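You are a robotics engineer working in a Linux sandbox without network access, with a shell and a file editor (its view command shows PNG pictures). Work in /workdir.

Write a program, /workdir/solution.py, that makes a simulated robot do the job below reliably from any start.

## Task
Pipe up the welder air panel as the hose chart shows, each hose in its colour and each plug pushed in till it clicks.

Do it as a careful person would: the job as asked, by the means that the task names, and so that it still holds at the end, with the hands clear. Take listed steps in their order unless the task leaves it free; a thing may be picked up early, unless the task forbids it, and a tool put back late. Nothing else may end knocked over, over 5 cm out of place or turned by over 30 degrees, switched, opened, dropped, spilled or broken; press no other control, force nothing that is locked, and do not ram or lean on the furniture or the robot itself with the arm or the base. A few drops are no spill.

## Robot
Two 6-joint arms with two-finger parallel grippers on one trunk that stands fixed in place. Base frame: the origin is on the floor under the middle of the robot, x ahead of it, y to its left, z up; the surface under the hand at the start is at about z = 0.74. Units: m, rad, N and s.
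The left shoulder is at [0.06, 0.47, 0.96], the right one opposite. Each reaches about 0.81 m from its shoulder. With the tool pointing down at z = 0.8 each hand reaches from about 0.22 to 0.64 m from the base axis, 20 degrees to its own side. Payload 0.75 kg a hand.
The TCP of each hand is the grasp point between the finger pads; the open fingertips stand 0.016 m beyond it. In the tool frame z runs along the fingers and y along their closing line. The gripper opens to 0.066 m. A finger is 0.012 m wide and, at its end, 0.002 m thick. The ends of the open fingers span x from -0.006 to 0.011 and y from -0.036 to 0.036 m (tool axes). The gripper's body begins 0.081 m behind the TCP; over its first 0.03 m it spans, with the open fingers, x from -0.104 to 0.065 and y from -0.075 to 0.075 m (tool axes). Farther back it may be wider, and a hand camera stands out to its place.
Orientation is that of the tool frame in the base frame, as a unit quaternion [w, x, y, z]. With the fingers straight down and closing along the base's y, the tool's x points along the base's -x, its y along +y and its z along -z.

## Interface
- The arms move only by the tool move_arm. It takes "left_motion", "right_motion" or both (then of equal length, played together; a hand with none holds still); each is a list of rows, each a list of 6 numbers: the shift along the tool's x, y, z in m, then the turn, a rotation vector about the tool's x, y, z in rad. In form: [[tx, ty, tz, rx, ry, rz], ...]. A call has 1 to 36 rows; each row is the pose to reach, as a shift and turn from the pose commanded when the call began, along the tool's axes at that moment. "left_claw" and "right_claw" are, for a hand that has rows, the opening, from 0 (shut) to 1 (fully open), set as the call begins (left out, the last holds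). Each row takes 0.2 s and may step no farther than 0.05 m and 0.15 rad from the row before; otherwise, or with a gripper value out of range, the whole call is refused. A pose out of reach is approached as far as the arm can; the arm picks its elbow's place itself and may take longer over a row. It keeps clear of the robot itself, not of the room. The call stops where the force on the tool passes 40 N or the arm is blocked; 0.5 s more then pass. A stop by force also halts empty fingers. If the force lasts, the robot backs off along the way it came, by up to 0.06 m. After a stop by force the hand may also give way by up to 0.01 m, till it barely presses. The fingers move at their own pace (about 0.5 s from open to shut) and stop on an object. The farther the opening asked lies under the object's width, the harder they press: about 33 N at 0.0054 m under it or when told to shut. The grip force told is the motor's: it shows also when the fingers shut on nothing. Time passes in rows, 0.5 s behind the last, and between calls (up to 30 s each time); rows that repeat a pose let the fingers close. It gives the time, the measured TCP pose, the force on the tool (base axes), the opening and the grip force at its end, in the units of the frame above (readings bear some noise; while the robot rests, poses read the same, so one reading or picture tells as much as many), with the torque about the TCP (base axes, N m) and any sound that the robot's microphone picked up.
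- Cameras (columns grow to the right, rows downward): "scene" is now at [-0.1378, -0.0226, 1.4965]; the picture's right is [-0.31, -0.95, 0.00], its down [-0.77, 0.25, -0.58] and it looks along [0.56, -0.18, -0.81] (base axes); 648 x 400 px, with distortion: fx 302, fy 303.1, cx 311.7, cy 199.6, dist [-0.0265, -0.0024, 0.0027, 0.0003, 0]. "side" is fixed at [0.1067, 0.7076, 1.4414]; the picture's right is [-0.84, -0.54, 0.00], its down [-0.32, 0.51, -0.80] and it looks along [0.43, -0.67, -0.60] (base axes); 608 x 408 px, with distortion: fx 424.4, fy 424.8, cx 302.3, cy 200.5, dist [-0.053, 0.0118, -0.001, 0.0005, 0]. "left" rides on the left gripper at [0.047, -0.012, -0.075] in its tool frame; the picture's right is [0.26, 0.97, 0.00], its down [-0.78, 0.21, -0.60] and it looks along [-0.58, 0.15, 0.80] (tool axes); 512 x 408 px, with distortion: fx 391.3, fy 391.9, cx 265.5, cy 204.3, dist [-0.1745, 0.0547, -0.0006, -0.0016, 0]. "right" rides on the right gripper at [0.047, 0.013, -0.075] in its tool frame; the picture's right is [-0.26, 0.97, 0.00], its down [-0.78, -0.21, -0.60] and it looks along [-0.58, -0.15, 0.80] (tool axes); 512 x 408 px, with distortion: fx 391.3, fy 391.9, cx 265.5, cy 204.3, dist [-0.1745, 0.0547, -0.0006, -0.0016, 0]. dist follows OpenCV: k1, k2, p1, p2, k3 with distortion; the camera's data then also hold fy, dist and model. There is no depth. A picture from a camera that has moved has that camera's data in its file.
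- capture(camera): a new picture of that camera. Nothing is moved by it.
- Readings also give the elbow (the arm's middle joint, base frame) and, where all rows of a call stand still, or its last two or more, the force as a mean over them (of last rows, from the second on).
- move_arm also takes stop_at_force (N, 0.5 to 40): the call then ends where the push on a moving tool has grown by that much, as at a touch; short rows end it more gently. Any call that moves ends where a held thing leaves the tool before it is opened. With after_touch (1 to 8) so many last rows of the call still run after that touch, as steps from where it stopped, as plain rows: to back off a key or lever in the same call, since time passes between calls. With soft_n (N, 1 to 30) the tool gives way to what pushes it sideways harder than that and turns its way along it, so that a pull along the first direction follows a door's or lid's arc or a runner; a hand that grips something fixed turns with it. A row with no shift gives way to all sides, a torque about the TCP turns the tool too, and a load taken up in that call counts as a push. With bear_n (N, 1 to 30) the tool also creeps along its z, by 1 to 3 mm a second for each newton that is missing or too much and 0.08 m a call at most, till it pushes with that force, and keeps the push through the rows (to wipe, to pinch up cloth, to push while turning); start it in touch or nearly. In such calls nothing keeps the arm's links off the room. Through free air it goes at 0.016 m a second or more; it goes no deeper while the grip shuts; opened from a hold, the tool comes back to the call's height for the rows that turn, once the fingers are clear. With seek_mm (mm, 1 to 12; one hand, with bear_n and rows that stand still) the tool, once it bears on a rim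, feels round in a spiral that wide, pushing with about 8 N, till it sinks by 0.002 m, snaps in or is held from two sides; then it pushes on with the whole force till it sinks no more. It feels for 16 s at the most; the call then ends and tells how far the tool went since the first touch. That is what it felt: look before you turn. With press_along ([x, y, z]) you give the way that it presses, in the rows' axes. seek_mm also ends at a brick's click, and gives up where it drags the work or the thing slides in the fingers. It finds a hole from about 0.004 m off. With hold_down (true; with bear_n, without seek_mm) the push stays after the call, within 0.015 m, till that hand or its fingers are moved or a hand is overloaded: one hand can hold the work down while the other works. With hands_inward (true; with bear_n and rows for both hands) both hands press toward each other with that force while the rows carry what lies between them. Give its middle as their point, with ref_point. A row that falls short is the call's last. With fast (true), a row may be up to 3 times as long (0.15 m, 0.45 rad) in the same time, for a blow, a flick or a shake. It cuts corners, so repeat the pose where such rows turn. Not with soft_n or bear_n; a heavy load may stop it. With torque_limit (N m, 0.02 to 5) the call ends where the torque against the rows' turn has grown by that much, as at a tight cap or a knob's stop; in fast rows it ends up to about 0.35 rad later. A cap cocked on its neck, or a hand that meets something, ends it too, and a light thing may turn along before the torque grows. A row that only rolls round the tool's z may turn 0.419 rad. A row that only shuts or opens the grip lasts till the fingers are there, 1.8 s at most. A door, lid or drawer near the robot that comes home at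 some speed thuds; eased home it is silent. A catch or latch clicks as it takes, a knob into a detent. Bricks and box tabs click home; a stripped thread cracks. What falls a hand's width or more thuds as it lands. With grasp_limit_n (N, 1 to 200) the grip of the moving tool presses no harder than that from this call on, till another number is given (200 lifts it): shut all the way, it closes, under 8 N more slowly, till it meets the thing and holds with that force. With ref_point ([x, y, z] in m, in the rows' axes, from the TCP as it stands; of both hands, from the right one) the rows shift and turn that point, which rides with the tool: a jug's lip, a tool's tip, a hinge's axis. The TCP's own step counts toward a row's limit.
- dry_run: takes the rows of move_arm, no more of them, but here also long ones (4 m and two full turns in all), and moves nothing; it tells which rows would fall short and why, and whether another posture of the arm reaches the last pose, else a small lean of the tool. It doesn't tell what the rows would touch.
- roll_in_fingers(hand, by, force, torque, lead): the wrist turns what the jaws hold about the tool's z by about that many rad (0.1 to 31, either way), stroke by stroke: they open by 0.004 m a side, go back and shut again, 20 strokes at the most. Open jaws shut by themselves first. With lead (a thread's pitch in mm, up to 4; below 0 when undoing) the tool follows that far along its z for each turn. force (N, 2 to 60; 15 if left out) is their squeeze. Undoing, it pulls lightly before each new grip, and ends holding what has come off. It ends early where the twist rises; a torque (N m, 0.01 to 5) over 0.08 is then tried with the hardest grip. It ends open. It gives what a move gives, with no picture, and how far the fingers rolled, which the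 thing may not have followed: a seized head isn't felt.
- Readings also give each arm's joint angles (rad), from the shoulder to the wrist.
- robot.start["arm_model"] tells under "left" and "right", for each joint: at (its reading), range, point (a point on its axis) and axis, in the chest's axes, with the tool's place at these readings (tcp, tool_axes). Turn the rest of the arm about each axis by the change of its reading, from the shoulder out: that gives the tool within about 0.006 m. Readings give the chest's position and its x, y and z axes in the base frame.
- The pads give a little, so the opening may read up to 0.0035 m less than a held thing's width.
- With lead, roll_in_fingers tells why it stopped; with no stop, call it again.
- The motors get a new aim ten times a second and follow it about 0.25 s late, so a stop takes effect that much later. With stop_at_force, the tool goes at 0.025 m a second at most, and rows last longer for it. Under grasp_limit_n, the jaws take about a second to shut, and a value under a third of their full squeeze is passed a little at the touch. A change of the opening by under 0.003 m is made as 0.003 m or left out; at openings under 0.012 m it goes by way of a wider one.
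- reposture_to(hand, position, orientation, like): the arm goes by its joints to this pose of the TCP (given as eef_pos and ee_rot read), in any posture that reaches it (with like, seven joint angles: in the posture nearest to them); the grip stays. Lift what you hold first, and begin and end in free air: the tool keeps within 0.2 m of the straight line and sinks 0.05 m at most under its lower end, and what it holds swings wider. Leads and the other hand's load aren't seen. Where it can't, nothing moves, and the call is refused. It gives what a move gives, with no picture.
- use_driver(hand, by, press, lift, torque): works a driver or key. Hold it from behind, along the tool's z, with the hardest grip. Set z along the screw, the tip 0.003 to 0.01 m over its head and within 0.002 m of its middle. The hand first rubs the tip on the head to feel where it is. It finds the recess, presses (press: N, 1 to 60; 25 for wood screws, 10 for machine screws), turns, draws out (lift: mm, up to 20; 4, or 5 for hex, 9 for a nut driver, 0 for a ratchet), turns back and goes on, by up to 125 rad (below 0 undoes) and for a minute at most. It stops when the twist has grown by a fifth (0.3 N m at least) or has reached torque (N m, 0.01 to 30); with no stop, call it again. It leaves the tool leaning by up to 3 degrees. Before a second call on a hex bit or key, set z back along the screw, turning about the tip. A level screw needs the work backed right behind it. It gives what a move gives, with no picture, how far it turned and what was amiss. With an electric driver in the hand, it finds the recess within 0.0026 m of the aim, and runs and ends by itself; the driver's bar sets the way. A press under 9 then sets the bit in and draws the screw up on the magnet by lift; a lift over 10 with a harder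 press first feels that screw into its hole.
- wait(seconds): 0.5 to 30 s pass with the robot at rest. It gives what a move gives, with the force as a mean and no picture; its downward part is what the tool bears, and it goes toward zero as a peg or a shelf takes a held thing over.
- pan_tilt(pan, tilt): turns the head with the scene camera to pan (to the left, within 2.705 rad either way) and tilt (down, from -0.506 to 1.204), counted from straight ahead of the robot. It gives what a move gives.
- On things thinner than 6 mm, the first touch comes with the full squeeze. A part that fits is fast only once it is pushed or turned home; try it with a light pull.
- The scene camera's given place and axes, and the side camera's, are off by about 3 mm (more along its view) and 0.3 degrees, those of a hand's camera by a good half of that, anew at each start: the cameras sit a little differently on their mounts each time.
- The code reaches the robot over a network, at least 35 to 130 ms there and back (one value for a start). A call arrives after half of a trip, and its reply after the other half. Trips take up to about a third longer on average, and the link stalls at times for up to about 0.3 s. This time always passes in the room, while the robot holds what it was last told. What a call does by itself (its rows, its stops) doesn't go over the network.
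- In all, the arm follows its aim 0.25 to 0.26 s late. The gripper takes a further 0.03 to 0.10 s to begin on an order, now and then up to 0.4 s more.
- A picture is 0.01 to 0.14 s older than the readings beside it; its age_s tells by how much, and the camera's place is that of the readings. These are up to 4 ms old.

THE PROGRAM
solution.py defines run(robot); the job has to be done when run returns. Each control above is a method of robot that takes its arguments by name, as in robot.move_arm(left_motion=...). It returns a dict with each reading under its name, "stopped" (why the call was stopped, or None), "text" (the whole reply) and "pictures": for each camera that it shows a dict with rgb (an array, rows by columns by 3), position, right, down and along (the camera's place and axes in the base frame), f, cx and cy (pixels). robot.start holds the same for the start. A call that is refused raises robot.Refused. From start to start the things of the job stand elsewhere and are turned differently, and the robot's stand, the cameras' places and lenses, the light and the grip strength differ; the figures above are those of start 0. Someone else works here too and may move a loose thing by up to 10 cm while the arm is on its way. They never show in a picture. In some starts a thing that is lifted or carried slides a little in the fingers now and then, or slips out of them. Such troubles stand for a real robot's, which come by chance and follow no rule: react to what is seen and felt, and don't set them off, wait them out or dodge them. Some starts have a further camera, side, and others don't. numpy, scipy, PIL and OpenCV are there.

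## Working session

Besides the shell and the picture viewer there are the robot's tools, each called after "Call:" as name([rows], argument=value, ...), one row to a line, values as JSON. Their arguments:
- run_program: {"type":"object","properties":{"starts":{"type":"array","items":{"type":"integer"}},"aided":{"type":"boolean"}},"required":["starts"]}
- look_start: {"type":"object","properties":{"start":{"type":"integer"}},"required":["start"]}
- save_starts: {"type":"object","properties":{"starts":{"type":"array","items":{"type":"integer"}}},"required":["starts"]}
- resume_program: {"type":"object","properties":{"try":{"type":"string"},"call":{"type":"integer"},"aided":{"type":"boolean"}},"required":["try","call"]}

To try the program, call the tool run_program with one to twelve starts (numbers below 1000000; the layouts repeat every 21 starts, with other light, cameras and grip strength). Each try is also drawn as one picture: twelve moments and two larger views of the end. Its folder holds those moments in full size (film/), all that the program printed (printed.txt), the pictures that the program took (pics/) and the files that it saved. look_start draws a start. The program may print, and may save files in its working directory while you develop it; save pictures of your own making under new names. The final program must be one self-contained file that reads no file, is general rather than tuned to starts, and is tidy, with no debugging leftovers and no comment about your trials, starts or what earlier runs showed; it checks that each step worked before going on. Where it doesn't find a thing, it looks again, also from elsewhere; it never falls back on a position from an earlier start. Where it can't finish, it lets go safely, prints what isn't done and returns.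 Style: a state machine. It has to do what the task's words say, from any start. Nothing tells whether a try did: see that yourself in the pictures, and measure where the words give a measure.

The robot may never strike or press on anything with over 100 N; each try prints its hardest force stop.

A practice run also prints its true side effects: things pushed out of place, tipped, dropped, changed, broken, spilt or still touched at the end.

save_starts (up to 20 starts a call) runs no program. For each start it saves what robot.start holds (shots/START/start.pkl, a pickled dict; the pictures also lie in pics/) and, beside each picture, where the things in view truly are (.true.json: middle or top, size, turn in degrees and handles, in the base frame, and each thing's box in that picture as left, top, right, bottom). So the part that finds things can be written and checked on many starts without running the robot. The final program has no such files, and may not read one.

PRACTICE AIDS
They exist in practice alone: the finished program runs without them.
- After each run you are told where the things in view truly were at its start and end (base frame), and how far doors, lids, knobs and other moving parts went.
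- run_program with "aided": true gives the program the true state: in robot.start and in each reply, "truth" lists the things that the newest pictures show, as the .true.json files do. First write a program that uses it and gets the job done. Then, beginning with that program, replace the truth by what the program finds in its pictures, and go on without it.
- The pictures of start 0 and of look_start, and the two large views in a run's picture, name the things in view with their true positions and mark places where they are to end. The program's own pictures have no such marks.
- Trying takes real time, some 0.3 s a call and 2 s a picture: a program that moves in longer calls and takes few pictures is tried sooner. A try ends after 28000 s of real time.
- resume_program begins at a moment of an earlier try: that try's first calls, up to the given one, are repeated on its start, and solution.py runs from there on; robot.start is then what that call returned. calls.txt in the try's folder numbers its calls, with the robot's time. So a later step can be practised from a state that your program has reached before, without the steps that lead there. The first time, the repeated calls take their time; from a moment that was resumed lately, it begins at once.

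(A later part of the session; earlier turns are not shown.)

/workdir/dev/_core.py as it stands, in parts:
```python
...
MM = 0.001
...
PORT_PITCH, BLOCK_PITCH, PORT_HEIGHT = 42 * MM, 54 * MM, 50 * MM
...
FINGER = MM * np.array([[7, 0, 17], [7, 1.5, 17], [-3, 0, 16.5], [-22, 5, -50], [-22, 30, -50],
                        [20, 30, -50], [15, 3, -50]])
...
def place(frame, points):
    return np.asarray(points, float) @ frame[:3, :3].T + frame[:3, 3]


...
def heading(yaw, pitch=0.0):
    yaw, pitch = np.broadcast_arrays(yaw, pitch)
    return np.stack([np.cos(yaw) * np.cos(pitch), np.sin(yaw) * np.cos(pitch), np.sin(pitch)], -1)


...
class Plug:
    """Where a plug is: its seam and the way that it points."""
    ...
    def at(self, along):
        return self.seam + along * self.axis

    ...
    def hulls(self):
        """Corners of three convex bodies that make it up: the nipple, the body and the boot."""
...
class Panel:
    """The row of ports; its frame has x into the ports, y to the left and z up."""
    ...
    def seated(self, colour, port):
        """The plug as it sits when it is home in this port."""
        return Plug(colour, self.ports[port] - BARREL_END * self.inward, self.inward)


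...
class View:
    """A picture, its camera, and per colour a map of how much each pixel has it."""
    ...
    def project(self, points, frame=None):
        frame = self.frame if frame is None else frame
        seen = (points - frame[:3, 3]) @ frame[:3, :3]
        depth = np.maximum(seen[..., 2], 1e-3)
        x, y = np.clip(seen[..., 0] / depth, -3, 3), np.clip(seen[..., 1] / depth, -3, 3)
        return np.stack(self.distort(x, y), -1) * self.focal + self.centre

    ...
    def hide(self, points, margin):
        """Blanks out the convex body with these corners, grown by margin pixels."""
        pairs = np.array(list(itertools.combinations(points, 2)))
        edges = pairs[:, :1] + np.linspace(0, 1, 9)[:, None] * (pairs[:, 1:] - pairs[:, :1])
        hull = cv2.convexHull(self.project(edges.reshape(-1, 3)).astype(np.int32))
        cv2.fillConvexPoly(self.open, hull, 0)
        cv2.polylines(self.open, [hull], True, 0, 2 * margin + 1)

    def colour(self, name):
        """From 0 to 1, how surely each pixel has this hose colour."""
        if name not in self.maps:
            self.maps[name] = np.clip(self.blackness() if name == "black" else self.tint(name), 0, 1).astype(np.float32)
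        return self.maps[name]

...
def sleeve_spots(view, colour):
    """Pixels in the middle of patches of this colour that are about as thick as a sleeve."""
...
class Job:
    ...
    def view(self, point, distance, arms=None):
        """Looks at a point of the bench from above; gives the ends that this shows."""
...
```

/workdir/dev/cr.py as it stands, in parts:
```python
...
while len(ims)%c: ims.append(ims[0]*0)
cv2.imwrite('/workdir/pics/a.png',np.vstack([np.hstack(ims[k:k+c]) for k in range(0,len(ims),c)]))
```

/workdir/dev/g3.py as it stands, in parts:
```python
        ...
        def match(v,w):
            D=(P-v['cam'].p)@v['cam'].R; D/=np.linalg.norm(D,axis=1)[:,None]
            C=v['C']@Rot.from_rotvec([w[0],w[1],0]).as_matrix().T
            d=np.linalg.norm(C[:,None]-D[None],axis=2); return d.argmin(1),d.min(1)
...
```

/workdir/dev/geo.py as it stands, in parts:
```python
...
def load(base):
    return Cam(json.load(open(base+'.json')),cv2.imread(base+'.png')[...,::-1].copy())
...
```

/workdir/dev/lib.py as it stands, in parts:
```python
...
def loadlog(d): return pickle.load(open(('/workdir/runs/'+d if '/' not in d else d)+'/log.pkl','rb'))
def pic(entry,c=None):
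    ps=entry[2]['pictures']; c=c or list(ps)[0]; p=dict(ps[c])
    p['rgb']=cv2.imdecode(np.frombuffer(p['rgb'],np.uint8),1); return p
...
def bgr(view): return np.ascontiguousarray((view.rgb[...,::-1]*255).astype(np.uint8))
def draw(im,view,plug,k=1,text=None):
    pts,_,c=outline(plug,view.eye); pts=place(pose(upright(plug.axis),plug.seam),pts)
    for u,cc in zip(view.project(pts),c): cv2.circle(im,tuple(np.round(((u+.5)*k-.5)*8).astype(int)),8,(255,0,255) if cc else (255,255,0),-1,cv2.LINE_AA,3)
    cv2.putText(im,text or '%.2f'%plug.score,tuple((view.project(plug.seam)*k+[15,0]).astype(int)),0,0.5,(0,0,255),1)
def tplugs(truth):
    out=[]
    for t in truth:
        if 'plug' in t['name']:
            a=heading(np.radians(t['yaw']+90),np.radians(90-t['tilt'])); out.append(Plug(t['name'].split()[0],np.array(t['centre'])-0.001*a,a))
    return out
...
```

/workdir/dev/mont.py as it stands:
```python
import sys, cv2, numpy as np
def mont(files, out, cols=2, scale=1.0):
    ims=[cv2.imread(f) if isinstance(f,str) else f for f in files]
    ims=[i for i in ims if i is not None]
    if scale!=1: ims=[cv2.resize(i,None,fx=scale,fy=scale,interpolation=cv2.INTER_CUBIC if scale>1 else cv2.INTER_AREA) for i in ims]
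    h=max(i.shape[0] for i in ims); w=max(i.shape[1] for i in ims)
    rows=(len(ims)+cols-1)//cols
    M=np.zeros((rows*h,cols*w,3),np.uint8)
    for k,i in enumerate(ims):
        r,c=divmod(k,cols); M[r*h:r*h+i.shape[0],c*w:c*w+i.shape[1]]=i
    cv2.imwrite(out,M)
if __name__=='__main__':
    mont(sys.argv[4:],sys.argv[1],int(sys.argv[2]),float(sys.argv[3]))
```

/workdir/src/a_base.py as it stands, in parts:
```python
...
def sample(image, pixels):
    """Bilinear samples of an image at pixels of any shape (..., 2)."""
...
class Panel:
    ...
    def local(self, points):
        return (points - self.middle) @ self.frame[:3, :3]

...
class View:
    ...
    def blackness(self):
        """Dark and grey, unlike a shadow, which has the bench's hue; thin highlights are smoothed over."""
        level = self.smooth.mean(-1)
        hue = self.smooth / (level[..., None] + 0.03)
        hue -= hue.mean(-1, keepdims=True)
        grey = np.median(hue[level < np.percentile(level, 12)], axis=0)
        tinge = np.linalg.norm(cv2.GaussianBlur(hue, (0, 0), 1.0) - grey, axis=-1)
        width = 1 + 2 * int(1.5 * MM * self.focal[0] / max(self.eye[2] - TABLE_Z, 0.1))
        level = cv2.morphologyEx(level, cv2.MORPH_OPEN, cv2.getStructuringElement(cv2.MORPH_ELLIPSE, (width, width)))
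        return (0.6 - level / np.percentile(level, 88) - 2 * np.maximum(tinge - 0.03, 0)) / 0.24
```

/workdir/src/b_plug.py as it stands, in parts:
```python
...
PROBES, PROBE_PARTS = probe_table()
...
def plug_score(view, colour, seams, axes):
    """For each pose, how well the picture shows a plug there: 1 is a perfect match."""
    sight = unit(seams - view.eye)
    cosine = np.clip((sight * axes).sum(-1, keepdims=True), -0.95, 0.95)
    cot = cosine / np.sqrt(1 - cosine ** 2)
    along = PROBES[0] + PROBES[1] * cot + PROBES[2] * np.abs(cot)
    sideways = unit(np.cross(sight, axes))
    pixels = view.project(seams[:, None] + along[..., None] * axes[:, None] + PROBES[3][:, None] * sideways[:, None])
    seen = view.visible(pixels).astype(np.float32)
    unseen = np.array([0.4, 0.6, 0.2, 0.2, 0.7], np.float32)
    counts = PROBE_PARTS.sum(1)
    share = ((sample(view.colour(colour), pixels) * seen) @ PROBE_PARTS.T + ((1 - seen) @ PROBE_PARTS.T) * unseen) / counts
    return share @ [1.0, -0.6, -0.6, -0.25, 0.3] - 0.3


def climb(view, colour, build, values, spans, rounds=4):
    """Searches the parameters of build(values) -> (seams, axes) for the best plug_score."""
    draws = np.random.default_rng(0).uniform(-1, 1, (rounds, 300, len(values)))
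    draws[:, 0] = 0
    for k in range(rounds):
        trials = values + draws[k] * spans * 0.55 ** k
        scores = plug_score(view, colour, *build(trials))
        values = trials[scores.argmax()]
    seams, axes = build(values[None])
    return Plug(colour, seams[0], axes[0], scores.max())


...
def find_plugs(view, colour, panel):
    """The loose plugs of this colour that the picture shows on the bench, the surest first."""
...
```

```bash
cd /workdir; python - <<'P'
import re,glob
for run,lo,hi in (('008_start2',290,345),('008_start7',124,175),('008_start0',345,363),('008_start13',330,361),('008_start2',105,119)):
    t=0; print('==',run)
    for l in open('runs/%s/trace.txt'%run):
        m=re.search(r' t=(\d+) #',l)
        if m: t=int(m.group(1))
        if lo<=t<=hi:
            s=l.strip()
            if s.startswith('push tip'):
                m=re.match(r'push tip (\[.*?\]) F (\[.*?\]) gap (\S+) f (\S+)',s)
                if m.group(4)!='-' and int(m.group(4))%6==3 or m.group(4)=='30': print('   ',m.group(4),m.group(1),m.group(2))
            elif 'held' in s: print(s[:130])
            elif 'stopped' in s: print('    STOP')
P
```

```text
== 008_start2
#270 look rings [12] held [1.9 1.0 -0.4] pitch -0.0 yaw 0.3 s 0.80 tip [-27.3 6.0 5.6]
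#274 look rings [12] held [1.9 1.1 -0.4] pitch -0.6 yaw 0.7 s 0.76 tip [-8.8 2.2 1.0]
    3 [4.6 0.2 -0.8] [-14.1 -4.0 1.9]
    9 [6.2 0.1 -0.8] [-21.1 -4.2 2.9]
    15 [11.0 0.4 -1.1] [-28.8 -3.7 3.7]
    21 [11.7 0.5 -0.9] [-34.3 -5.3 1.9]
    27 [12.1 0.5 -0.9] [-37.8 -4.9 1.3]
    30 [12.6 0.3 -0.9] [-37.0 -3.2 1.2]
    33 [13.7 0.3 -0.2] [-36.1 -2.9 -0.6]
#296 look rings [12] held [1.6 1.0 0.7] pitch 6.0 yaw 1.0 s 0.79 tip [-8.4 17.5 -0.5]
    3 [0.5 -0.1 3.6] [-17.8 -4.2 0.7]
#308 look rings [12] held [1.7 1.0 0.5] pitch 6.2 yaw 0.6 s 0.77 tip [-7.8 4.4 3.5]
    3 [2.1 -0.5 -0.4] [-10.6 -3.1 1.0]
    9 [7.7 0.4 -1.0] [-14.5 -2.4 0.0]
    15 [11.4 0.1 -1.3] [-28.6 -4.1 1.9]
    21 [12.0 0.0 -1.0] [-34.6 -4.3 1.0]
    27 [12.5 0.2 -1.1] [-34.1 -4.6 0.0]
    30 [12.9 0.1 -0.9] [-33.1 -2.4 1.2]
    33 [14.2 0.2 -0.4] [-32.6 -3.0 -0.5]
#330 look rings [12] held [2.4 1.0 1.0] pitch 12.4 yaw 1.0 s 0.81 tip [-8.8 1.6 -4.5]
== 008_start7
#106 look rings [8, 10] held [7.0 -1.7 -0.7] pitch 1.6 yaw 0.6 s 0.80 tip [-30.9 -4.6 -0.2]
#110 look rings [8, 9, 10] held [7.4 -1.8 -1.5] pitch 1.8 yaw 0.6 s 0.71 tip [-10.1 -1.1 1.2]
    3 [-0.4 -3.4 -1.8] [-15.8 12.7 3.7]
#121 look rings [8, 9, 10] held [6.8 -1.7 -0.2] pitch 0.2 yaw 0.6 s 0.77 tip [-7.3 -0.1 0.4]
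    3 [5.5 0.3 -0.2] [-11.7 10.0 3.4]
    9 [8.5 0.3 -0.4] [-16.6 11.0 3.4]
    9 [10.3 0.3 -0.2] [-20.9 14.8 3.9]
    15 [11.6 0.3 -0.4] [-20.7 6.3 4.3]
    21 [12.8 0.1 -0.4] [-32.6 16.1 4.4]
    27 [13.9 0.1 -0.1] [-36.0 15.4 3.6]
    STOP
    30 [13.6 -0.5 0.1] [-4.4 5.4 0.9]
#143 look rings [8, 9, 10] held [6.1 -1.9 1.4] pitch 5.5 yaw -1.8 s 0.85 tip [-6.8 -4.7 1.3]
    3 [2.7 0.6 1.3] [-10.5 10.3 2.0]
    9 [4.3 -0.2 1.1] [-22.0 14.4 2.6]
    15 [6.4 -0.5 0.9] [-26.4 13.6 1.9]
    21 [8.2 -0.4 -0.1] [-25.9 8.6 1.4]
    27 [9.4 -0.5 -0.7] [-30.0 9.2 0.5]
    30 [9.6 -0.7 -0.7] [-32.0 8.9 -0.9]
    33 [9.9 -0.6 -0.7] [-30.4 5.2 -0.5]
== 008_start0
    3 [4.2 -0.0 -0.4] [-12.7 12.1 4.2]
    3 [6.5 0.0 0.1] [-15.4 17.3 5.9]
    3 [8.4 -0.0 -0.0] [-15.0 18.0 3.8]
    9 [10.9 -0.0 -0.5] [-26.0 22.3 8.3]
    15 [11.3 0.1 -0.5] [-29.7 21.6 8.3]
    21 [11.8 -0.0 -0.3] [0.9 -8.4 2.3]
    27 [11.7 0.1 -0.2] [-4.3 -4.7 -0.9]
    30 [11.8 0.2 -0.3] [-7.0 -4.3 -1.3]
    33 [11.9 0.1 -0.4] [-7.9 -10.0 1.3]
== 008_start13
#308 look rings [2] held [-5.4 0.8 4.8] pitch 3.2 yaw -1.2 s 0.80 tip [-10.3 -5.4 0.1]
    3 [5.7 -0.5 -0.6] [-9.6 4.9 3.3]
    3 [7.5 -0.7 -0.7] [-16.4 10.5 4.9]
    9 [11.6 -0.7 -0.7] [-15.7 6.5 4.9]
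    9 [12.3 -0.6 -1.0] [-22.3 10.5 5.1]
    15 [13.5 -0.7 -1.7] [-27.3 11.2 5.1]
    21 [13.9 -1.2 -1.9] [-29.7 9.5 3.9]
    27 [14.3 -1.1 -2.0] [-35.2 9.8 2.9]
    30 [15.0 -0.9 -1.5] [-33.2 6.6 3.3]
    33 [16.6 -0.9 -1.2] [-35.4 7.8 -0.8]
    STOP
    STOP
== 008_start2
    3 [6.6 0.2 -1.4] [-14.9 -9.7 3.3]
    9 [9.8 -0.2 -1.1] [-15.4 -9.0 0.0]
    9 [11.4 0.1 -1.4] [-22.5 -14.9 3.0]
    15 [11.9 0.4 -1.3] [-25.9 -12.9 2.4]
    21 [12.9 0.2 -1.4] [-28.2 -11.1 0.7]
    27 [14.4 0.4 -1.3] [-26.6 -5.5 1.4]
    30 [14.9 0.4 -1.3] [-35.7 -10.5 -0.3]
    STOP
    33 [16.4 -0.3 -0.6] [-0.5 -1.7 0.5]
    STOP
    STOP
#112 move_arm  stopped in row 10 (right hand): the held thing left the tool; the commanded pose is now the measured one
```

```bash
cd /workdir; cat dev/k9.py; python - <<'P'
import pickle,numpy as np
np.set_printoptions(precision=3,suppress=True,linewidth=200)
L=pickle.load(open('/workdir/runs/008_start0/log.pkl','rb'))
for i in range(322,335):
    n,k,r=L[i]; print(i,n,r['clock'],np.array(k.get('left_motion',[[0]])[-1])*1000,r['left_eef_pos'],r['left_ft_force'],r['stopped'],[l for l in r['text'].split('\n') if not l.startswith(('clock','left','right','chest','head'))])
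P
cd dev; python k9.py 008_start2 right 278 291
```

```text
from lib import *
from k5 import qpose
def steps(run,h):
    L=loadlog(run); st=L[0][2]; ch=Chain(st['arm_model'][h],st['chest position'],1 if h=='left' else -1); aim=qpose(st,h); out={}
    for i,(n,kw,r) in enumerate(L):
        if n=='reposture_to' and kw['hand']==h:
            w,x,y,z=kw['orientation']; aim=pose(Rotation.from_quat([x,y,z,w]).as_matrix(),kw['position'])
        elif n=='move_arm' and h+'_motion' in kw:
            s=kw[h+'_motion'][-1]; aim=aim@pose(turn(s[3:]),s[:3])
            if 'now the measured' in r['text']: aim=qpose(r,h)
        else: continue
        b=np.sign(r[h+'_joint angles'][5])
        out[i]=dict(aim=aim,read=qpose(r,h),qa=ch.inverse(aim,b),q=np.array(r[h+'_joint angles'])[Chain.USED],qi=ch.inverse(qpose(r,h),b),t=r['clock'],F=r[h+'_ft_force'],n=len(kw.get(h+'_motion',[])),text=r['text'],ch=ch)
    return out
if __name__=='__main__':
    S=steps(sys.argv[1],sys.argv[2]); p=None; f=lambda v,d=0:' '.join('%5.*f'%(d,x*1e3) for x in v)
    for i in range(int(sys.argv[3]),int(sys.argv[4])):
        if i not in S: continue
        s=S[i]
        if p: print(i,s['n'],'%.1f'%(s['t']-p['t']),'daim',f(s['qa']-p['qa']),'| dq',f(s['q']-p['q']),'| lag',f(s['qa']-s['q']),'| xyz',f((s['read']-s['aim'])[:3,3],1))
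        else: print(s['q'])
        p=s
322 move_arm 352.8 [-5.975  2.543  2.528 -3.292 -6.32  -2.068] [0.5142, -0.0291, 0.8041] [-20.9, 20.3, 7.6] None ['stops so far: 2, the hardest at 40 N']
323 move_arm 353.6 [-5.842  2.559  2.402 -3.244 -6.45  -1.8  ] [0.5151, -0.0293, 0.8042] [-26.0, 22.3, 8.3] None ['stops so far: 2, the hardest at 40 N']
324 move_arm 354.5 [-5.152  2.532  1.753 -3.099 -6.387 -1.796] [0.5153, -0.0293, 0.8041] [-24.2, 15.0, 7.1] None ['stops so far: 2, the hardest at 40 N']
325 move_arm 355.3 [-4.707  2.545  1.389 -3.172 -6.206 -1.886] [0.5155, -0.0292, 0.8041] [-29.7, 21.6, 8.3] None ['stops so far: 2, the hardest at 40 N']
326 move_arm 356.1 [-4.714  2.583  1.439 -3.29  -6.123 -1.959] [0.5161, -0.0292, 0.804] [-33.5, 21.4, 8.6] None ['stops so far: 2, the hardest at 40 N']
327 move_arm 357.5 [-4.989  2.637  1.703 -3.368 -6.235 -1.946] [0.516, -0.0295, 0.8042] [0.9, -8.4, 2.3] None ['stops so far: 2, the hardest at 40 N']
328 move_arm 358.3 [-4.458  2.627  1.253 -3.318 -6.197 -1.62 ] [0.5159, -0.0294, 0.8042] [-10.4, 8.2, 1.7] None ['stops so far: 2, the hardest at 40 N']
329 move_arm 359.1 [-4.433  2.614  1.219 -3.281 -6.151 -1.854] [0.5158, -0.0293, 0.8043] [-4.3, -4.7, -0.9] None ['stops so far: 2, the hardest at 40 N']
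330 move_arm 360.0 [-4.422  2.636  1.246 -3.36  -6.072 -1.859] [0.5159, -0.0293, 0.8042] [-7.0, -4.3, -1.3] None ['stops so far: 2, the hardest at 40 N']
331 move_arm 360.8 [-4.565  2.664  1.379 -3.367 -6.217 -1.667] [0.516, -0.0293, 0.804] [-7.9, -10.0, 1.3] None ['stops so far: 2, the hardest at 40 N']
332 move_arm 361.8 [ 47.258 -30.175 -24.38   33.062  61.505  16.227] [0.5128, -0.03, 0.8042] [17.1, -9.0, -2.0] None ['stops so far: 2, the hardest at 40 N']
333 move_arm 363.6 [ 25.121   4.282 -11.894   5.835   5.775   4.91 ] [0.4589, -0.0456, 0.8029] [-6.9, 12.1, 3.3] None ['stops so far: 2, the hardest at 40 N']
334 move_arm 366.5 [  45.563   35.702    6.451 -162.768   -6.92   174.654] [0.4349, -0.0173, 0.7626] [-6.9, 12.7, 7.6] None ['stops so far: 2, the hardest at 40 N']
[ 0.372  0.541  1.709 -0.157  0.679  0.438]
279 1 0.8 daim    -2     6   -10     2     5    -3 | dq     0     4    -4     2     2    -3 | lag    -2    -2   -22    -5     9     3 | xyz  -7.0  -0.7  -6.6
280 1 0.8 daim    -3    -0    -6    -2    -1    -1 | dq     0     5   -12    -4    12     0 | lag    -5    -7   -16    -3    -4     2 | xyz  -8.4  -0.0  -8.5
281 1 0.7 daim    -3     2    -9    -2     0    -2 | dq     0     3    -9     0     9    -4 | lag    -9    -9   -16    -5   -13     4 | xyz -11.2   0.7  -9.9
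282 1 0.8 daim    -3    -0    -6    -2    -1    -1 | dq     0     4    -3     0     3     2 | lag   -11   -13   -19    -8   -17     1 | xyz -13.0   1.3 -11.9
283 1 0.8 daim    -3     1    -7    -2    -0    -1 | dq    -4     3    -5     4    -3    -7 | lag   -10   -15   -21   -14   -15     7 | xyz -13.8   2.1 -13.7
284 1 0.9 daim    -2     6   -11     2     5    -3 | dq    -1     4    -7     1     0    -4 | lag   -11   -13   -25   -13   -10     7 | xyz -14.7   2.0 -13.9
285 1 0.8 daim    -3     2    -9    -2     0    -2 | dq     0     5   -11     0    12     0 | lag   -15   -17   -23   -15   -21     5 | xyz -17.1   3.0 -16.1
286 1 0.7 daim    -3     1    -8    -2    -0    -1 | dq     0     2    -3     2     3    -1 | lag   -18   -18   -28   -19   -25     5 | xyz -19.9   3.9 -17.9
287 1 0.8 daim    -2    -1    -4    -3    -2    -0 | dq     0     1    -4     0     6     0 | lag   -20   -20   -28   -22   -33     5 | xyz -21.9   4.7 -19.5
288 1 0.8 daim    -3    -1    -4    -3    -2    -0 | dq     0     0    -2     0     0    -2 | lag   -23   -21   -30   -25   -34     6 | xyz -24.1   5.5 -21.4
289 1 0.7 daim    -2    -1    -4    -3    -2    -0 | dq     0     0     0     0     0     0 | lag   -25   -22   -34   -27   -37     6 | xyz -26.2   6.3 -23.3
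290 1 0.8 daim    -2    -1    -4    -3    -2    -0 | dq     0     0    -1     0     0     0 | lag   -28   -23   -36   -30   -39     6 | xyz -28.0   6.9 -25.3
```

```bash
cd /workdir; sed -n '/^FIND red1 t=1[0-9][0-9]/,/^FIND blue14/p' runs/008_start13/trace.txt | cut -c1-170 | head -30; python - <<'P'
import pickle,numpy as np
np.set_printoptions(precision=3,suppress=True,linewidth=200)
L=pickle.load(open('/workdir/runs/008_start13/log.pkl','rb'))
for i in list(range(158,166))+list(range(240,245)):
    n,k,r=L[i]
    if n!='capture': print(i,n,r['clock'],len(k.get('left_motion',[])),np.array(k.get('left_motion',[[0]])[-1]),r['left_eef_pos'],r['left_ft_force'],r['left_joint angles'],k.get('left_claw'))
P
```

```text
FIND red1 t=176 #155 
    move r [300 -470 970] err [-0.5 1.0 -1.0] F [7 0 1] gap 24.5 q [0.01 -0.34 2.23 -0.02 1.25 -0.02]
    move l [392 294 885] err [1.6 -0.9 -0.7] F [-6 3 1] gap 65.8 q [0.48 0.21 1.91 0.02 1.02 0.50]
  #158 look rings [1] 
      *1 red [-98 409 7]/5/-0 s0.92 
       2 red [-93 361 7]/5/-1 s0.90 
CHOOSE  t=181 #158 
APPROACH red1 t=181 #158 
    move l [417 302 790] err [-1.0 -2.8 0.1] F [2 0 3] gap 38.9 q [0.67 0.39 2.28 -1.51 0.48 2.16]
  #160 look rings [] 
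      *1 red [-95 410 5]/4/2 s0.91 
GRASP red1 t=185 #160 l b1 tilt 0.65 roll 0.08 skew 0.0 open 27 cost 1.1 at [-95 410 5]/4/2 s0.91 land [-32 249 8]/-0/0 s0.00
    move l [444 308 756] err [-0.1 0.8 3.5] F [-26 8 26] gap 25.2 q [0.60 0.52 2.22 -1.80 0.48 2.39]
    move l [444 308 756] err [-0.1 0.8 3.6] F [-19 8 21] gap 25.7 q [0.60 0.52 2.22 -1.80 0.49 2.39]
    move l [444 308 756] err [-0.1 0.6 3.6] F [-21 11 22] gap 25.2 q [0.61 0.52 2.22 -1.78 0.49 2.38]
    #164 move_arm  stopped in row 2 (left hand): the force on the tool passed its limit at 46 N (the readings are from after the stop); the commanded pose is now the meas
    move l [444 308 756] err [0.1 0.8 3.8] F [-7 2 8] gap 25.9 q [0.60 0.52 2.22 -1.79 0.49 2.39]
grasp, red plug for port 2: the move was stopped: stopped in row 2 (left hand): the force on the tool passed its limit at 46 N (the readings are from after the stop); the
RECOVER red1 t=190 #164 
    move l [444 309 760] err [-0.4 1.6 0.1] F [-5 2 7] gap 29.3 q [0.60 0.52 2.22 -1.79 0.49 2.39]
    move l [407 306 870] err [-0.2 -2.4 -1.5] F [0 1 -6] gap 30.0 q [0.70 0.12 2.31 -1.16 0.57 1.75]
CHOOSE  t=193 #166 
FIND blue14 t=193 #166 
159 move_arm 184.8 11 [-0.019  0.017  0.099 -0.119 -0.626 -0.054] [0.4166, 0.305, 0.789] [1.9, 0.0, 3.2] [0.668, 0.384, 0.0, 2.278, -1.504, 0.476, 2.147] 0.5909090909090908
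161 move_arm 186.6 5 [-0.01   0.003  0.046  0.005 -0.043 -0.012] [0.4446, 0.3149, 0.759] [-25.7, 7.8, 26.2] [0.6, 0.518, 0.0, 2.224, -1.798, 0.476, 2.388] 0.40909090909090906
162 move_arm 187.6 2 [ 0.001 -0.003 -0.002 -0.003 -0.009  0.01 ] [0.4445, 0.3149, 0.7591] [-19.1, 8.3, 21.1] [0.604, 0.52, 0.0, 2.224, -1.792, 0.485, 2.386] None
163 move_arm 188.7 2 [-0.001 -0.001 -0.     0.001 -0.002 -0.001] [0.4445, 0.3147, 0.7591] [-20.8, 11.0, 22.2] [0.607, 0.522, 0.0, 2.22, -1.78, 0.489, 2.379] None
164 move_arm 189.7 2 [-0.001  0.003  0.003  0.004  0.008 -0.011] [0.4447, 0.3149, 0.7593] [-7.2, 2.2, 7.5] [0.604, 0.52, 0.0, 2.222, -1.785, 0.485, 2.384] None
165 move_arm 191.2 2 [ 0.  0.  0. -0. -0.  0.] [0.4443, 0.3165, 0.7594] [-5.1, 2.1, 7.0] [0.604, 0.52, 0.0, 2.224, -1.785, 0.489, 2.384] 0.453030303030303
241 move_arm 277.4 11 [-0.013  0.019  0.099 -0.125 -0.64  -0.053] [0.4148, 0.305, 0.7862] [-0.8, -0.5, 3.3] [0.679, 0.396, 0.0, 2.286, -1.55, 0.492, 2.201] 0.5909090909090908
243 move_arm 279.4 6 [-0.013  0.001  0.045  0.009 -0.025 -0.011] [0.4459, 0.3121, 0.7594] [-17.3, 5.7, 17.4] [0.599, 0.518, 0.0, 2.211, -1.761, 0.463, 2.347] 0.40909090909090906
244 move_arm 280.4 2 [ 0.008  0.001 -0.003 -0.009  0.004  0.022] [0.4455, 0.3123, 0.7596] [-1.4, 2.4, 9.9] [0.607, 0.522, 0.0, 2.215, -1.778, 0.482, 2.374] None
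```

```bash
cd /workdir/dev; cat >> lib.py <<'P'

def views(run):
    return pickle.load(open('/workdir/runs/%s/views.pkl'%run,'rb'))
_LOGS={}
def getview(run,i,hide=True):
    if run not in _LOGS: _LOGS[run]=(loadlog(run),views(run))
    L,V=_LOGS[run]; d=V[i]; v=View(pic(L[i])); v.frame,v.tool=d['frame'],d['tool']; panel=Panel(*d['panel'])
    for side in (-1,1): v.hide(place(v.tool,(FINGER+[0,d['gap']/2,0])*[1,side,1]),4)
    if hide:
        for c,p in d['seated']:
            for corners in panel.seated(c,p).hulls(): v.hide(corners,1)
    return v,panel,d
def noted(run,colour=None):
    import re
    out=[]; i=None
    for l in open('/workdir/runs/%s/trace.txt'%run):
        m=re.match(r'\s+#(\d+) look',l)
        if m: i=int(m.group(1))
        m=re.match(r'\s+(\*?)(\d+) (\w+) \[(\S+) (\S+) (\S+)\]/(\S+)/(\S+) s(\S+)',l)
        if m and colour in (None,m.group(3)): out.append((i,m.group(3),np.array([float(m.group(k)) for k in (4,5,6)]),float(m.group(7)),float(m.group(8)),float(m.group(9))))
    return out
def asplug(panel,c,loc,yaw,pitch): return Plug(c,place(panel.frame,loc*MM-[0,0,PORT_HEIGHT]),heading(np.radians(yaw),np.radians(pitch)))
P
cat > b1.py <<'P'
from lib import *
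ims=[]
for s in (1,13,0,5,2,7):
    run='008_start%d'%s; N=noted(run,'black'); print(s,' '.join('%d:%.2f/%d'%(n[0],n[5],n[2][2]) for n in N))
    for n in [N[0],N[len(N)//2],N[-1]]:
        v,panel,d=getview(run,n[0]); p=asplug(panel,*n[1:5]); k=np.linalg.norm(p.seam-v.eye)/0.14
        c=v.project(p.at(-0.004)); M=np.array([[1/k,0,c[0]-70/k],[0,1/k,c[1]-90/k]])
        a=cv2.warpAffine(np.clip(v.rgb[...,::-1],0,1)**0.8,M,(140,180),flags=cv2.WARP_INVERSE_MAP|cv2.INTER_CUBIC); b=cv2.warpAffine(v.colour('black'),M,(140,180),flags=cv2.WARP_INVERSE_MAP)
        im=(np.clip(np.hstack([a,np.dstack([b]*3)]),0,1)*255).astype(np.uint8); cv2.putText(im,'%d:%d %.2f'%(s,n[0],n[5]),(2,12),0,0.45,(0,0,255),1); ims.append(im)
    _LOGS=None; import lib; lib._LOGS.clear()
ims+= [ims[0]*0]*2
cv2.imwrite('/workdir/pics/a.png',np.vstack([np.hstack(ims[k:k+5]) for k in range(0,20,5)]))
P
python b1.py
```

```text
1 8:0.70/8 10:0.82/8 10:0.76/8 17:0.65/8 86:0.73/6 86:0.66/7 88:0.58/14 125:0.80/7 127:0.63/7
13 10:0.77/8 10:0.66/8 17:0.63/8 89:0.75/7 89:0.64/8 122:0.61/8 126:0.70/8 126:0.63/8
0 10:0.83/8 10:0.80/8 17:0.76/8 112:0.85/7
5 10:0.82/8 10:0.69/8 17:0.61/9 145:0.80/7 145:0.68/8 147:0.72/8 147:0.53/7 189:0.72/9 193:0.51/12 197:0.65/12
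2 10:0.82/8 10:0.77/8 17:0.70/8 17:0.64/8 78:0.63/8 262:0.73/8 262:0.67/7 388:0.86/7 390:0.57/12 390:0.50/4 398:0.86/8 398:0.52/8 400:0.58/16 404:0.84/8 404:0.62/7 406:0.57/12 406:0.51/5 448:0.72/11 458:0.82/9 460:0.81/9 466:0.83/9 470:0.72/9 474:0.84/8 476:0.79/9 482:0.83/9 486:0.71/10 490:0.84/9 492:0.78/9 498:0.87/9 502:0.70/10 565:0.84/8 567:0.80/9 573:0.83/9 577:0.70/12
7 10:0.81/7 10:0.70/7 17:0.76/8 249:0.53/9 277:0.59/20 349:0.62/8 380:0.54/8 388:0.51/8 396:0.52/8 420:0.51/8 442:0.57/9
```

View /workdir/pics/a.png

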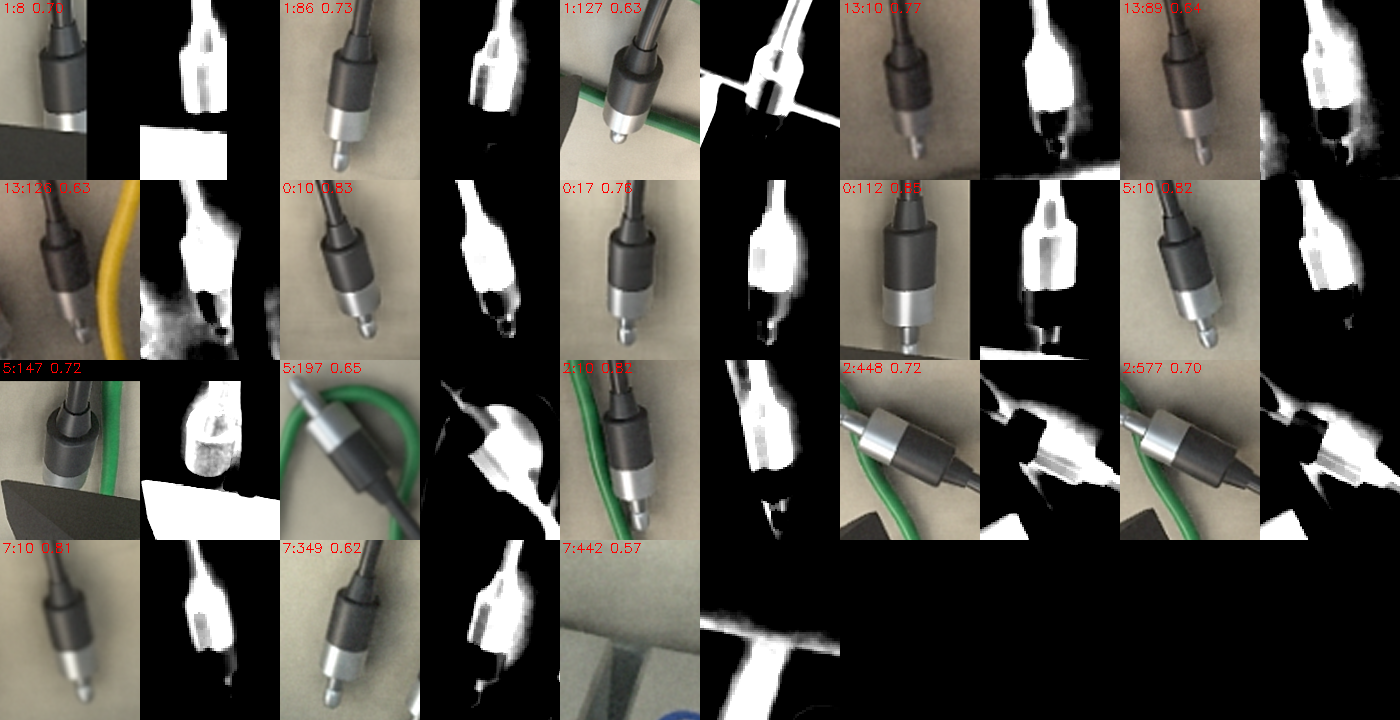

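```bash
cd /workdir; cp -r src src_008; cat > dev/b2.py <<'P'
from lib import *
import lib,re
# all looks in run 008 that concern black, against the start truth where the hose was still untouched
rows=[]; fp=[]
for s in (1,13,0,5,2,7):
    run='008_start%d'%s; T={}
    for f in glob.glob('/workdir/shots/%d/pics/*.true.json'%s):
        j=json.load(open(f)); j=j if isinstance(j,list) else j.get('things',j)
        for p in tplugs([t for t in j if 'black' in t['name']]): T[tuple(p.seam.round(3))]=p
    T=list(T.values()); N=noted(run,'black'); idx=sorted({n[0] for n in N})
    if s==2: idx=[i for i in idx if i<470]
    out=[]
    for i in idx:
        v,panel,d=getview(run,i); P=find_plugs(v,'black',panel); o=[]
        for p in P:
            t=min(T,key=lambda t:np.linalg.norm(t.seam-p.seam)) if T else None
            loc=(panel.local(p.seam)+[0,0,PORT_HEIGHT])*1000
            if t is not None and np.linalg.norm(t.seam-p.seam)<0.012:
                e=(p.seam-t.seam)*1000; a=np.degrees(np.cross(t.axis,p.axis)[2]); rows.append([*e,a,np.degrees(p.axis[2]),p.score,np.linalg.norm(p.seam-v.eye)]); o.append('%.2f/%.0f'%(p.score,loc[2]))
            else: o.append('%.2f@%d,%d,%d/%d'%(p.score,*loc,np.degrees(np.arctan2(p.axis[1],p.axis[0]))))
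        out.append('%d:'%i+' '.join(o))
    print(s,len(T),' | '.join(out)); lib._LOGS.clear()
r=np.array(rows)
for name,m in (('far',r[:,6]>0.19),('near',r[:,6]<=0.19)):
    if m.any(): print(name,m.sum(),'mean',r[m].mean(0).round(2),'sd',r[m].std(0).round(2),'min',r[m,5].min().round(2))
P
cd dev; python b2.py; cd ..; python - <<'P'
import re
s=open('src/a_base.py').read()
s=s.replace("return (0.6 - level / np.percentile(level, 88) - 2 * np.maximum(tinge - 0.03, 0)) / 0.24","return (1 - level / np.percentile(level, 88) - 2 * np.maximum(tinge - 0.03, 0)) / 0.9")
open('src/a_base.py','w').write(s)
s=open('src/b_plug.py').read()
old=s[s.index("    unseen = np.array([0.4"):s.index("def climb")]
new='''    values = sample(view.colour(colour), pixels)
    inside, outside = ((values * seen)[:, part].sum(1, keepdims=True) / (seen[:, part].sum(1, keepdims=True) + 1e-3)
                       for part in (PROBE_PARTS[0], PROBE_PARTS[1:4].any(0)))
    contrast = np.maximum(inside - outside, 0.3 if colour == "black" else 0.8)
    values = np.clip((values - outside - 0.25 * contrast) / (0.5 * contrast), 0, 1) if colour == "black" else values
    unseen = np.array([0.4, 0.6, 0.2, 0.2, 0.7], np.float32)
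    share = ((values * seen) @ PROBE_PARTS.T + ((1 - seen) @ PROBE_PARTS.T) * unseen) / PROBE_PARTS.sum(1)
    return share @ [1.0, -0.6, -0.6, -0.25, 0.3] - 0.3


'''
s=s.replace(old,new); open('src/b_plug.py','w').write(s)
P
cd dev; python b2.py
```

```text
1 2 8:0.70/8 | 10:0.82/8 0.76/8 | 17:0.65/8 | 86:0.73/6 0.66/7 | 88:0.60@-139,-64,14/0 | 125:0.80@-199,21,7/-78 | 127:0.63@-200,20,7/-77
13 2 10:0.77/8 0.66/8 | 17:0.63/8 | 89:0.75/7 0.64/8 | 122:0.61/8 | 126:0.70/8 0.63/8 0.50@-154,-70,7/-13
0 2 10:0.83/8 0.80/8 | 17:0.76/8 | 112:0.85/7
5 2 10:0.82/8 0.69/8 | 17:0.61/9 0.52@-153,-72,8/154 | 145:0.80/7 0.68/8 | 147:0.72/8 0.53/7 | 189:0.72@-212,4,8/-121 | 193:0.51@-200,23,12/-14 | 197:0.65@-215,5,12/-124
2 2 10:0.82/8 0.77/8 | 17:0.70/8 0.64/8 | 78:0.63/8 | 262:0.73/8 0.67@-154,-106,7/-16 | 388:0.86@-154,-98,7/-15 | 390:0.57@-160,-96,11/-20 0.50/4 | 398:0.86@-145,-96,7/-11 0.52/8 | 400:0.58@-156,-90,16/-14 | 404:0.84@-145,-96,7/-11 0.62/7 | 406:0.57@-149,-94,11/-11 0.51/5 | 448:0.72@-190,25,10/-136 | 458:0.82@-189,26,8/-135 | 460:0.81@-188,25,8/-135 | 466:0.83@-189,26,8/-136
7 2 10:0.81/7 0.70/7 | 17:0.76/8 | 249:0.53/9 | 277:0.59@-81,-77,20/7 | 349:0.62/8 | 380:0.54@-7,281,8/-159 | 388:0.51@-9,279,7/-157 | 396:0.52@-7,280,8/-161 | 420:0.51@-10,279,8/-157 | 442:0.57@-9,282,9/176
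far 36 mean [ 0.6   1.33 -0.33  2.38  0.6   0.71  0.28] sd [3.35 3.63 0.49 8.15 1.03 0.08 0.04] min 0.52
near 4 mean [  0.41  -2.32  -1.94 -27.31  -2.29   0.57   0.15] sd [ 2.29  6.67  1.14 29.15  6.11  0.09  0.  ] min 0.5
1 2 8:0.72/8 | 10:0.80/8 0.76/8 | 17:0.70/7 | 86:0.71/6 0.68/6 | 88: | 125:0.75@-199,21,6/-78 | 127:0.73@-201,21,7/-77 0.51@-141,-193,8/-13
13 2 10:0.82/8 0.78/8 | 17:0.72/8 | 89:0.78/6 0.66/7 | 122:0.65/7 | 126:0.84/7 0.73/8 0.56@-154,-70,7/-12 0.52@-130,-16,7/-5
0 2 10:0.87/8 0.84/8 | 17:0.80/8 | 112:0.88/7
5 2 10:0.78/8 0.70/8 | 17:0.67/7 0.53@-41,-14,7/-177 | 145:0.70/8 | 147:0.76/7 0.64/6 | 189:0.71@-212,4,8/-121 | 193: | 197:
2 2 10:0.81/8 0.74/8 | 17:0.64/8 | 78:0.66/8 | 262:0.76/7 0.67@-154,-107,7/-16 | 388:0.84@-154,-98,7/-15 0.51@-223,-110,7/-81 | 390:0.59@-155,-98,8/-18 | 398:0.84@-145,-96,7/-11 0.53/8 | 400:0.58@-152,-92,13/-13 | 404:0.83@-145,-96,7/-11 0.70/8 | 406:0.59@-147,-94,10/-8 0.51@-45,-155,2/32 | 448:0.70@-189,24,10/-136 | 458:0.80@-189,26,8/-135 0.55@-216,-85,8/78 | 460:0.78@-188,25,8/-135 | 466:0.82@-189,26,8/-136
7 2 10:0.81/7 0.69/7 | 17:0.74/7 | 249: | 277:0.54/8 | 349:0.59/8 0.54/9 0.53@-90,-16,8/-169 | 380: | 388:0.52@-7,281,8/-159 | 396:0.56@-7,280,8/-160 | 420:0.51@-9,279,8/-163 | 442:0.56@-9,282,8/174
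far 35 mean [ 0.67  1.33 -0.5   1.77 -0.01  0.72  0.28] sd [3.28 3.75 0.49 2.88 3.09 0.09 0.04] min 0.53
near 2 mean [ 2.86  3.98 -1.46 -2.19 -1.81  0.7   0.15] sd [1.17 0.9  0.55 3.06 1.96 0.06 0.  ] min 0.64
```

```bash
cd /workdir/dev; cat > b3.py <<'P'
from lib import *
ims=[]
for a in sys.argv[1:]:
    s,i=a.split(':'); v,panel,d=getview('008_start'+s,int(i)); im=bgr(v); m=(np.dstack([v.colour('black')*(0.5+0.5*v.open)]*3)*255).astype(np.uint8)
    for u in sleeve_spots(v,'black'): cv2.circle(m,tuple(u.astype(int).tolist()),3,(0,0,255),-1)
    for p in find_plugs(v,'black',panel): draw(im,v,p)
    cv2.putText(im,a,(5,22),0,0.6,(0,255,255),2); ims.append(np.vstack([im,m]))
cv2.imwrite('/workdir/pics/a.png',cv2.resize(np.hstack(ims),None,fx=0.75,fy=0.75,interpolation=cv2.INTER_AREA))
P
python b3.py 1:88 5:193 5:197 2:390
```

```text
(no output)
```

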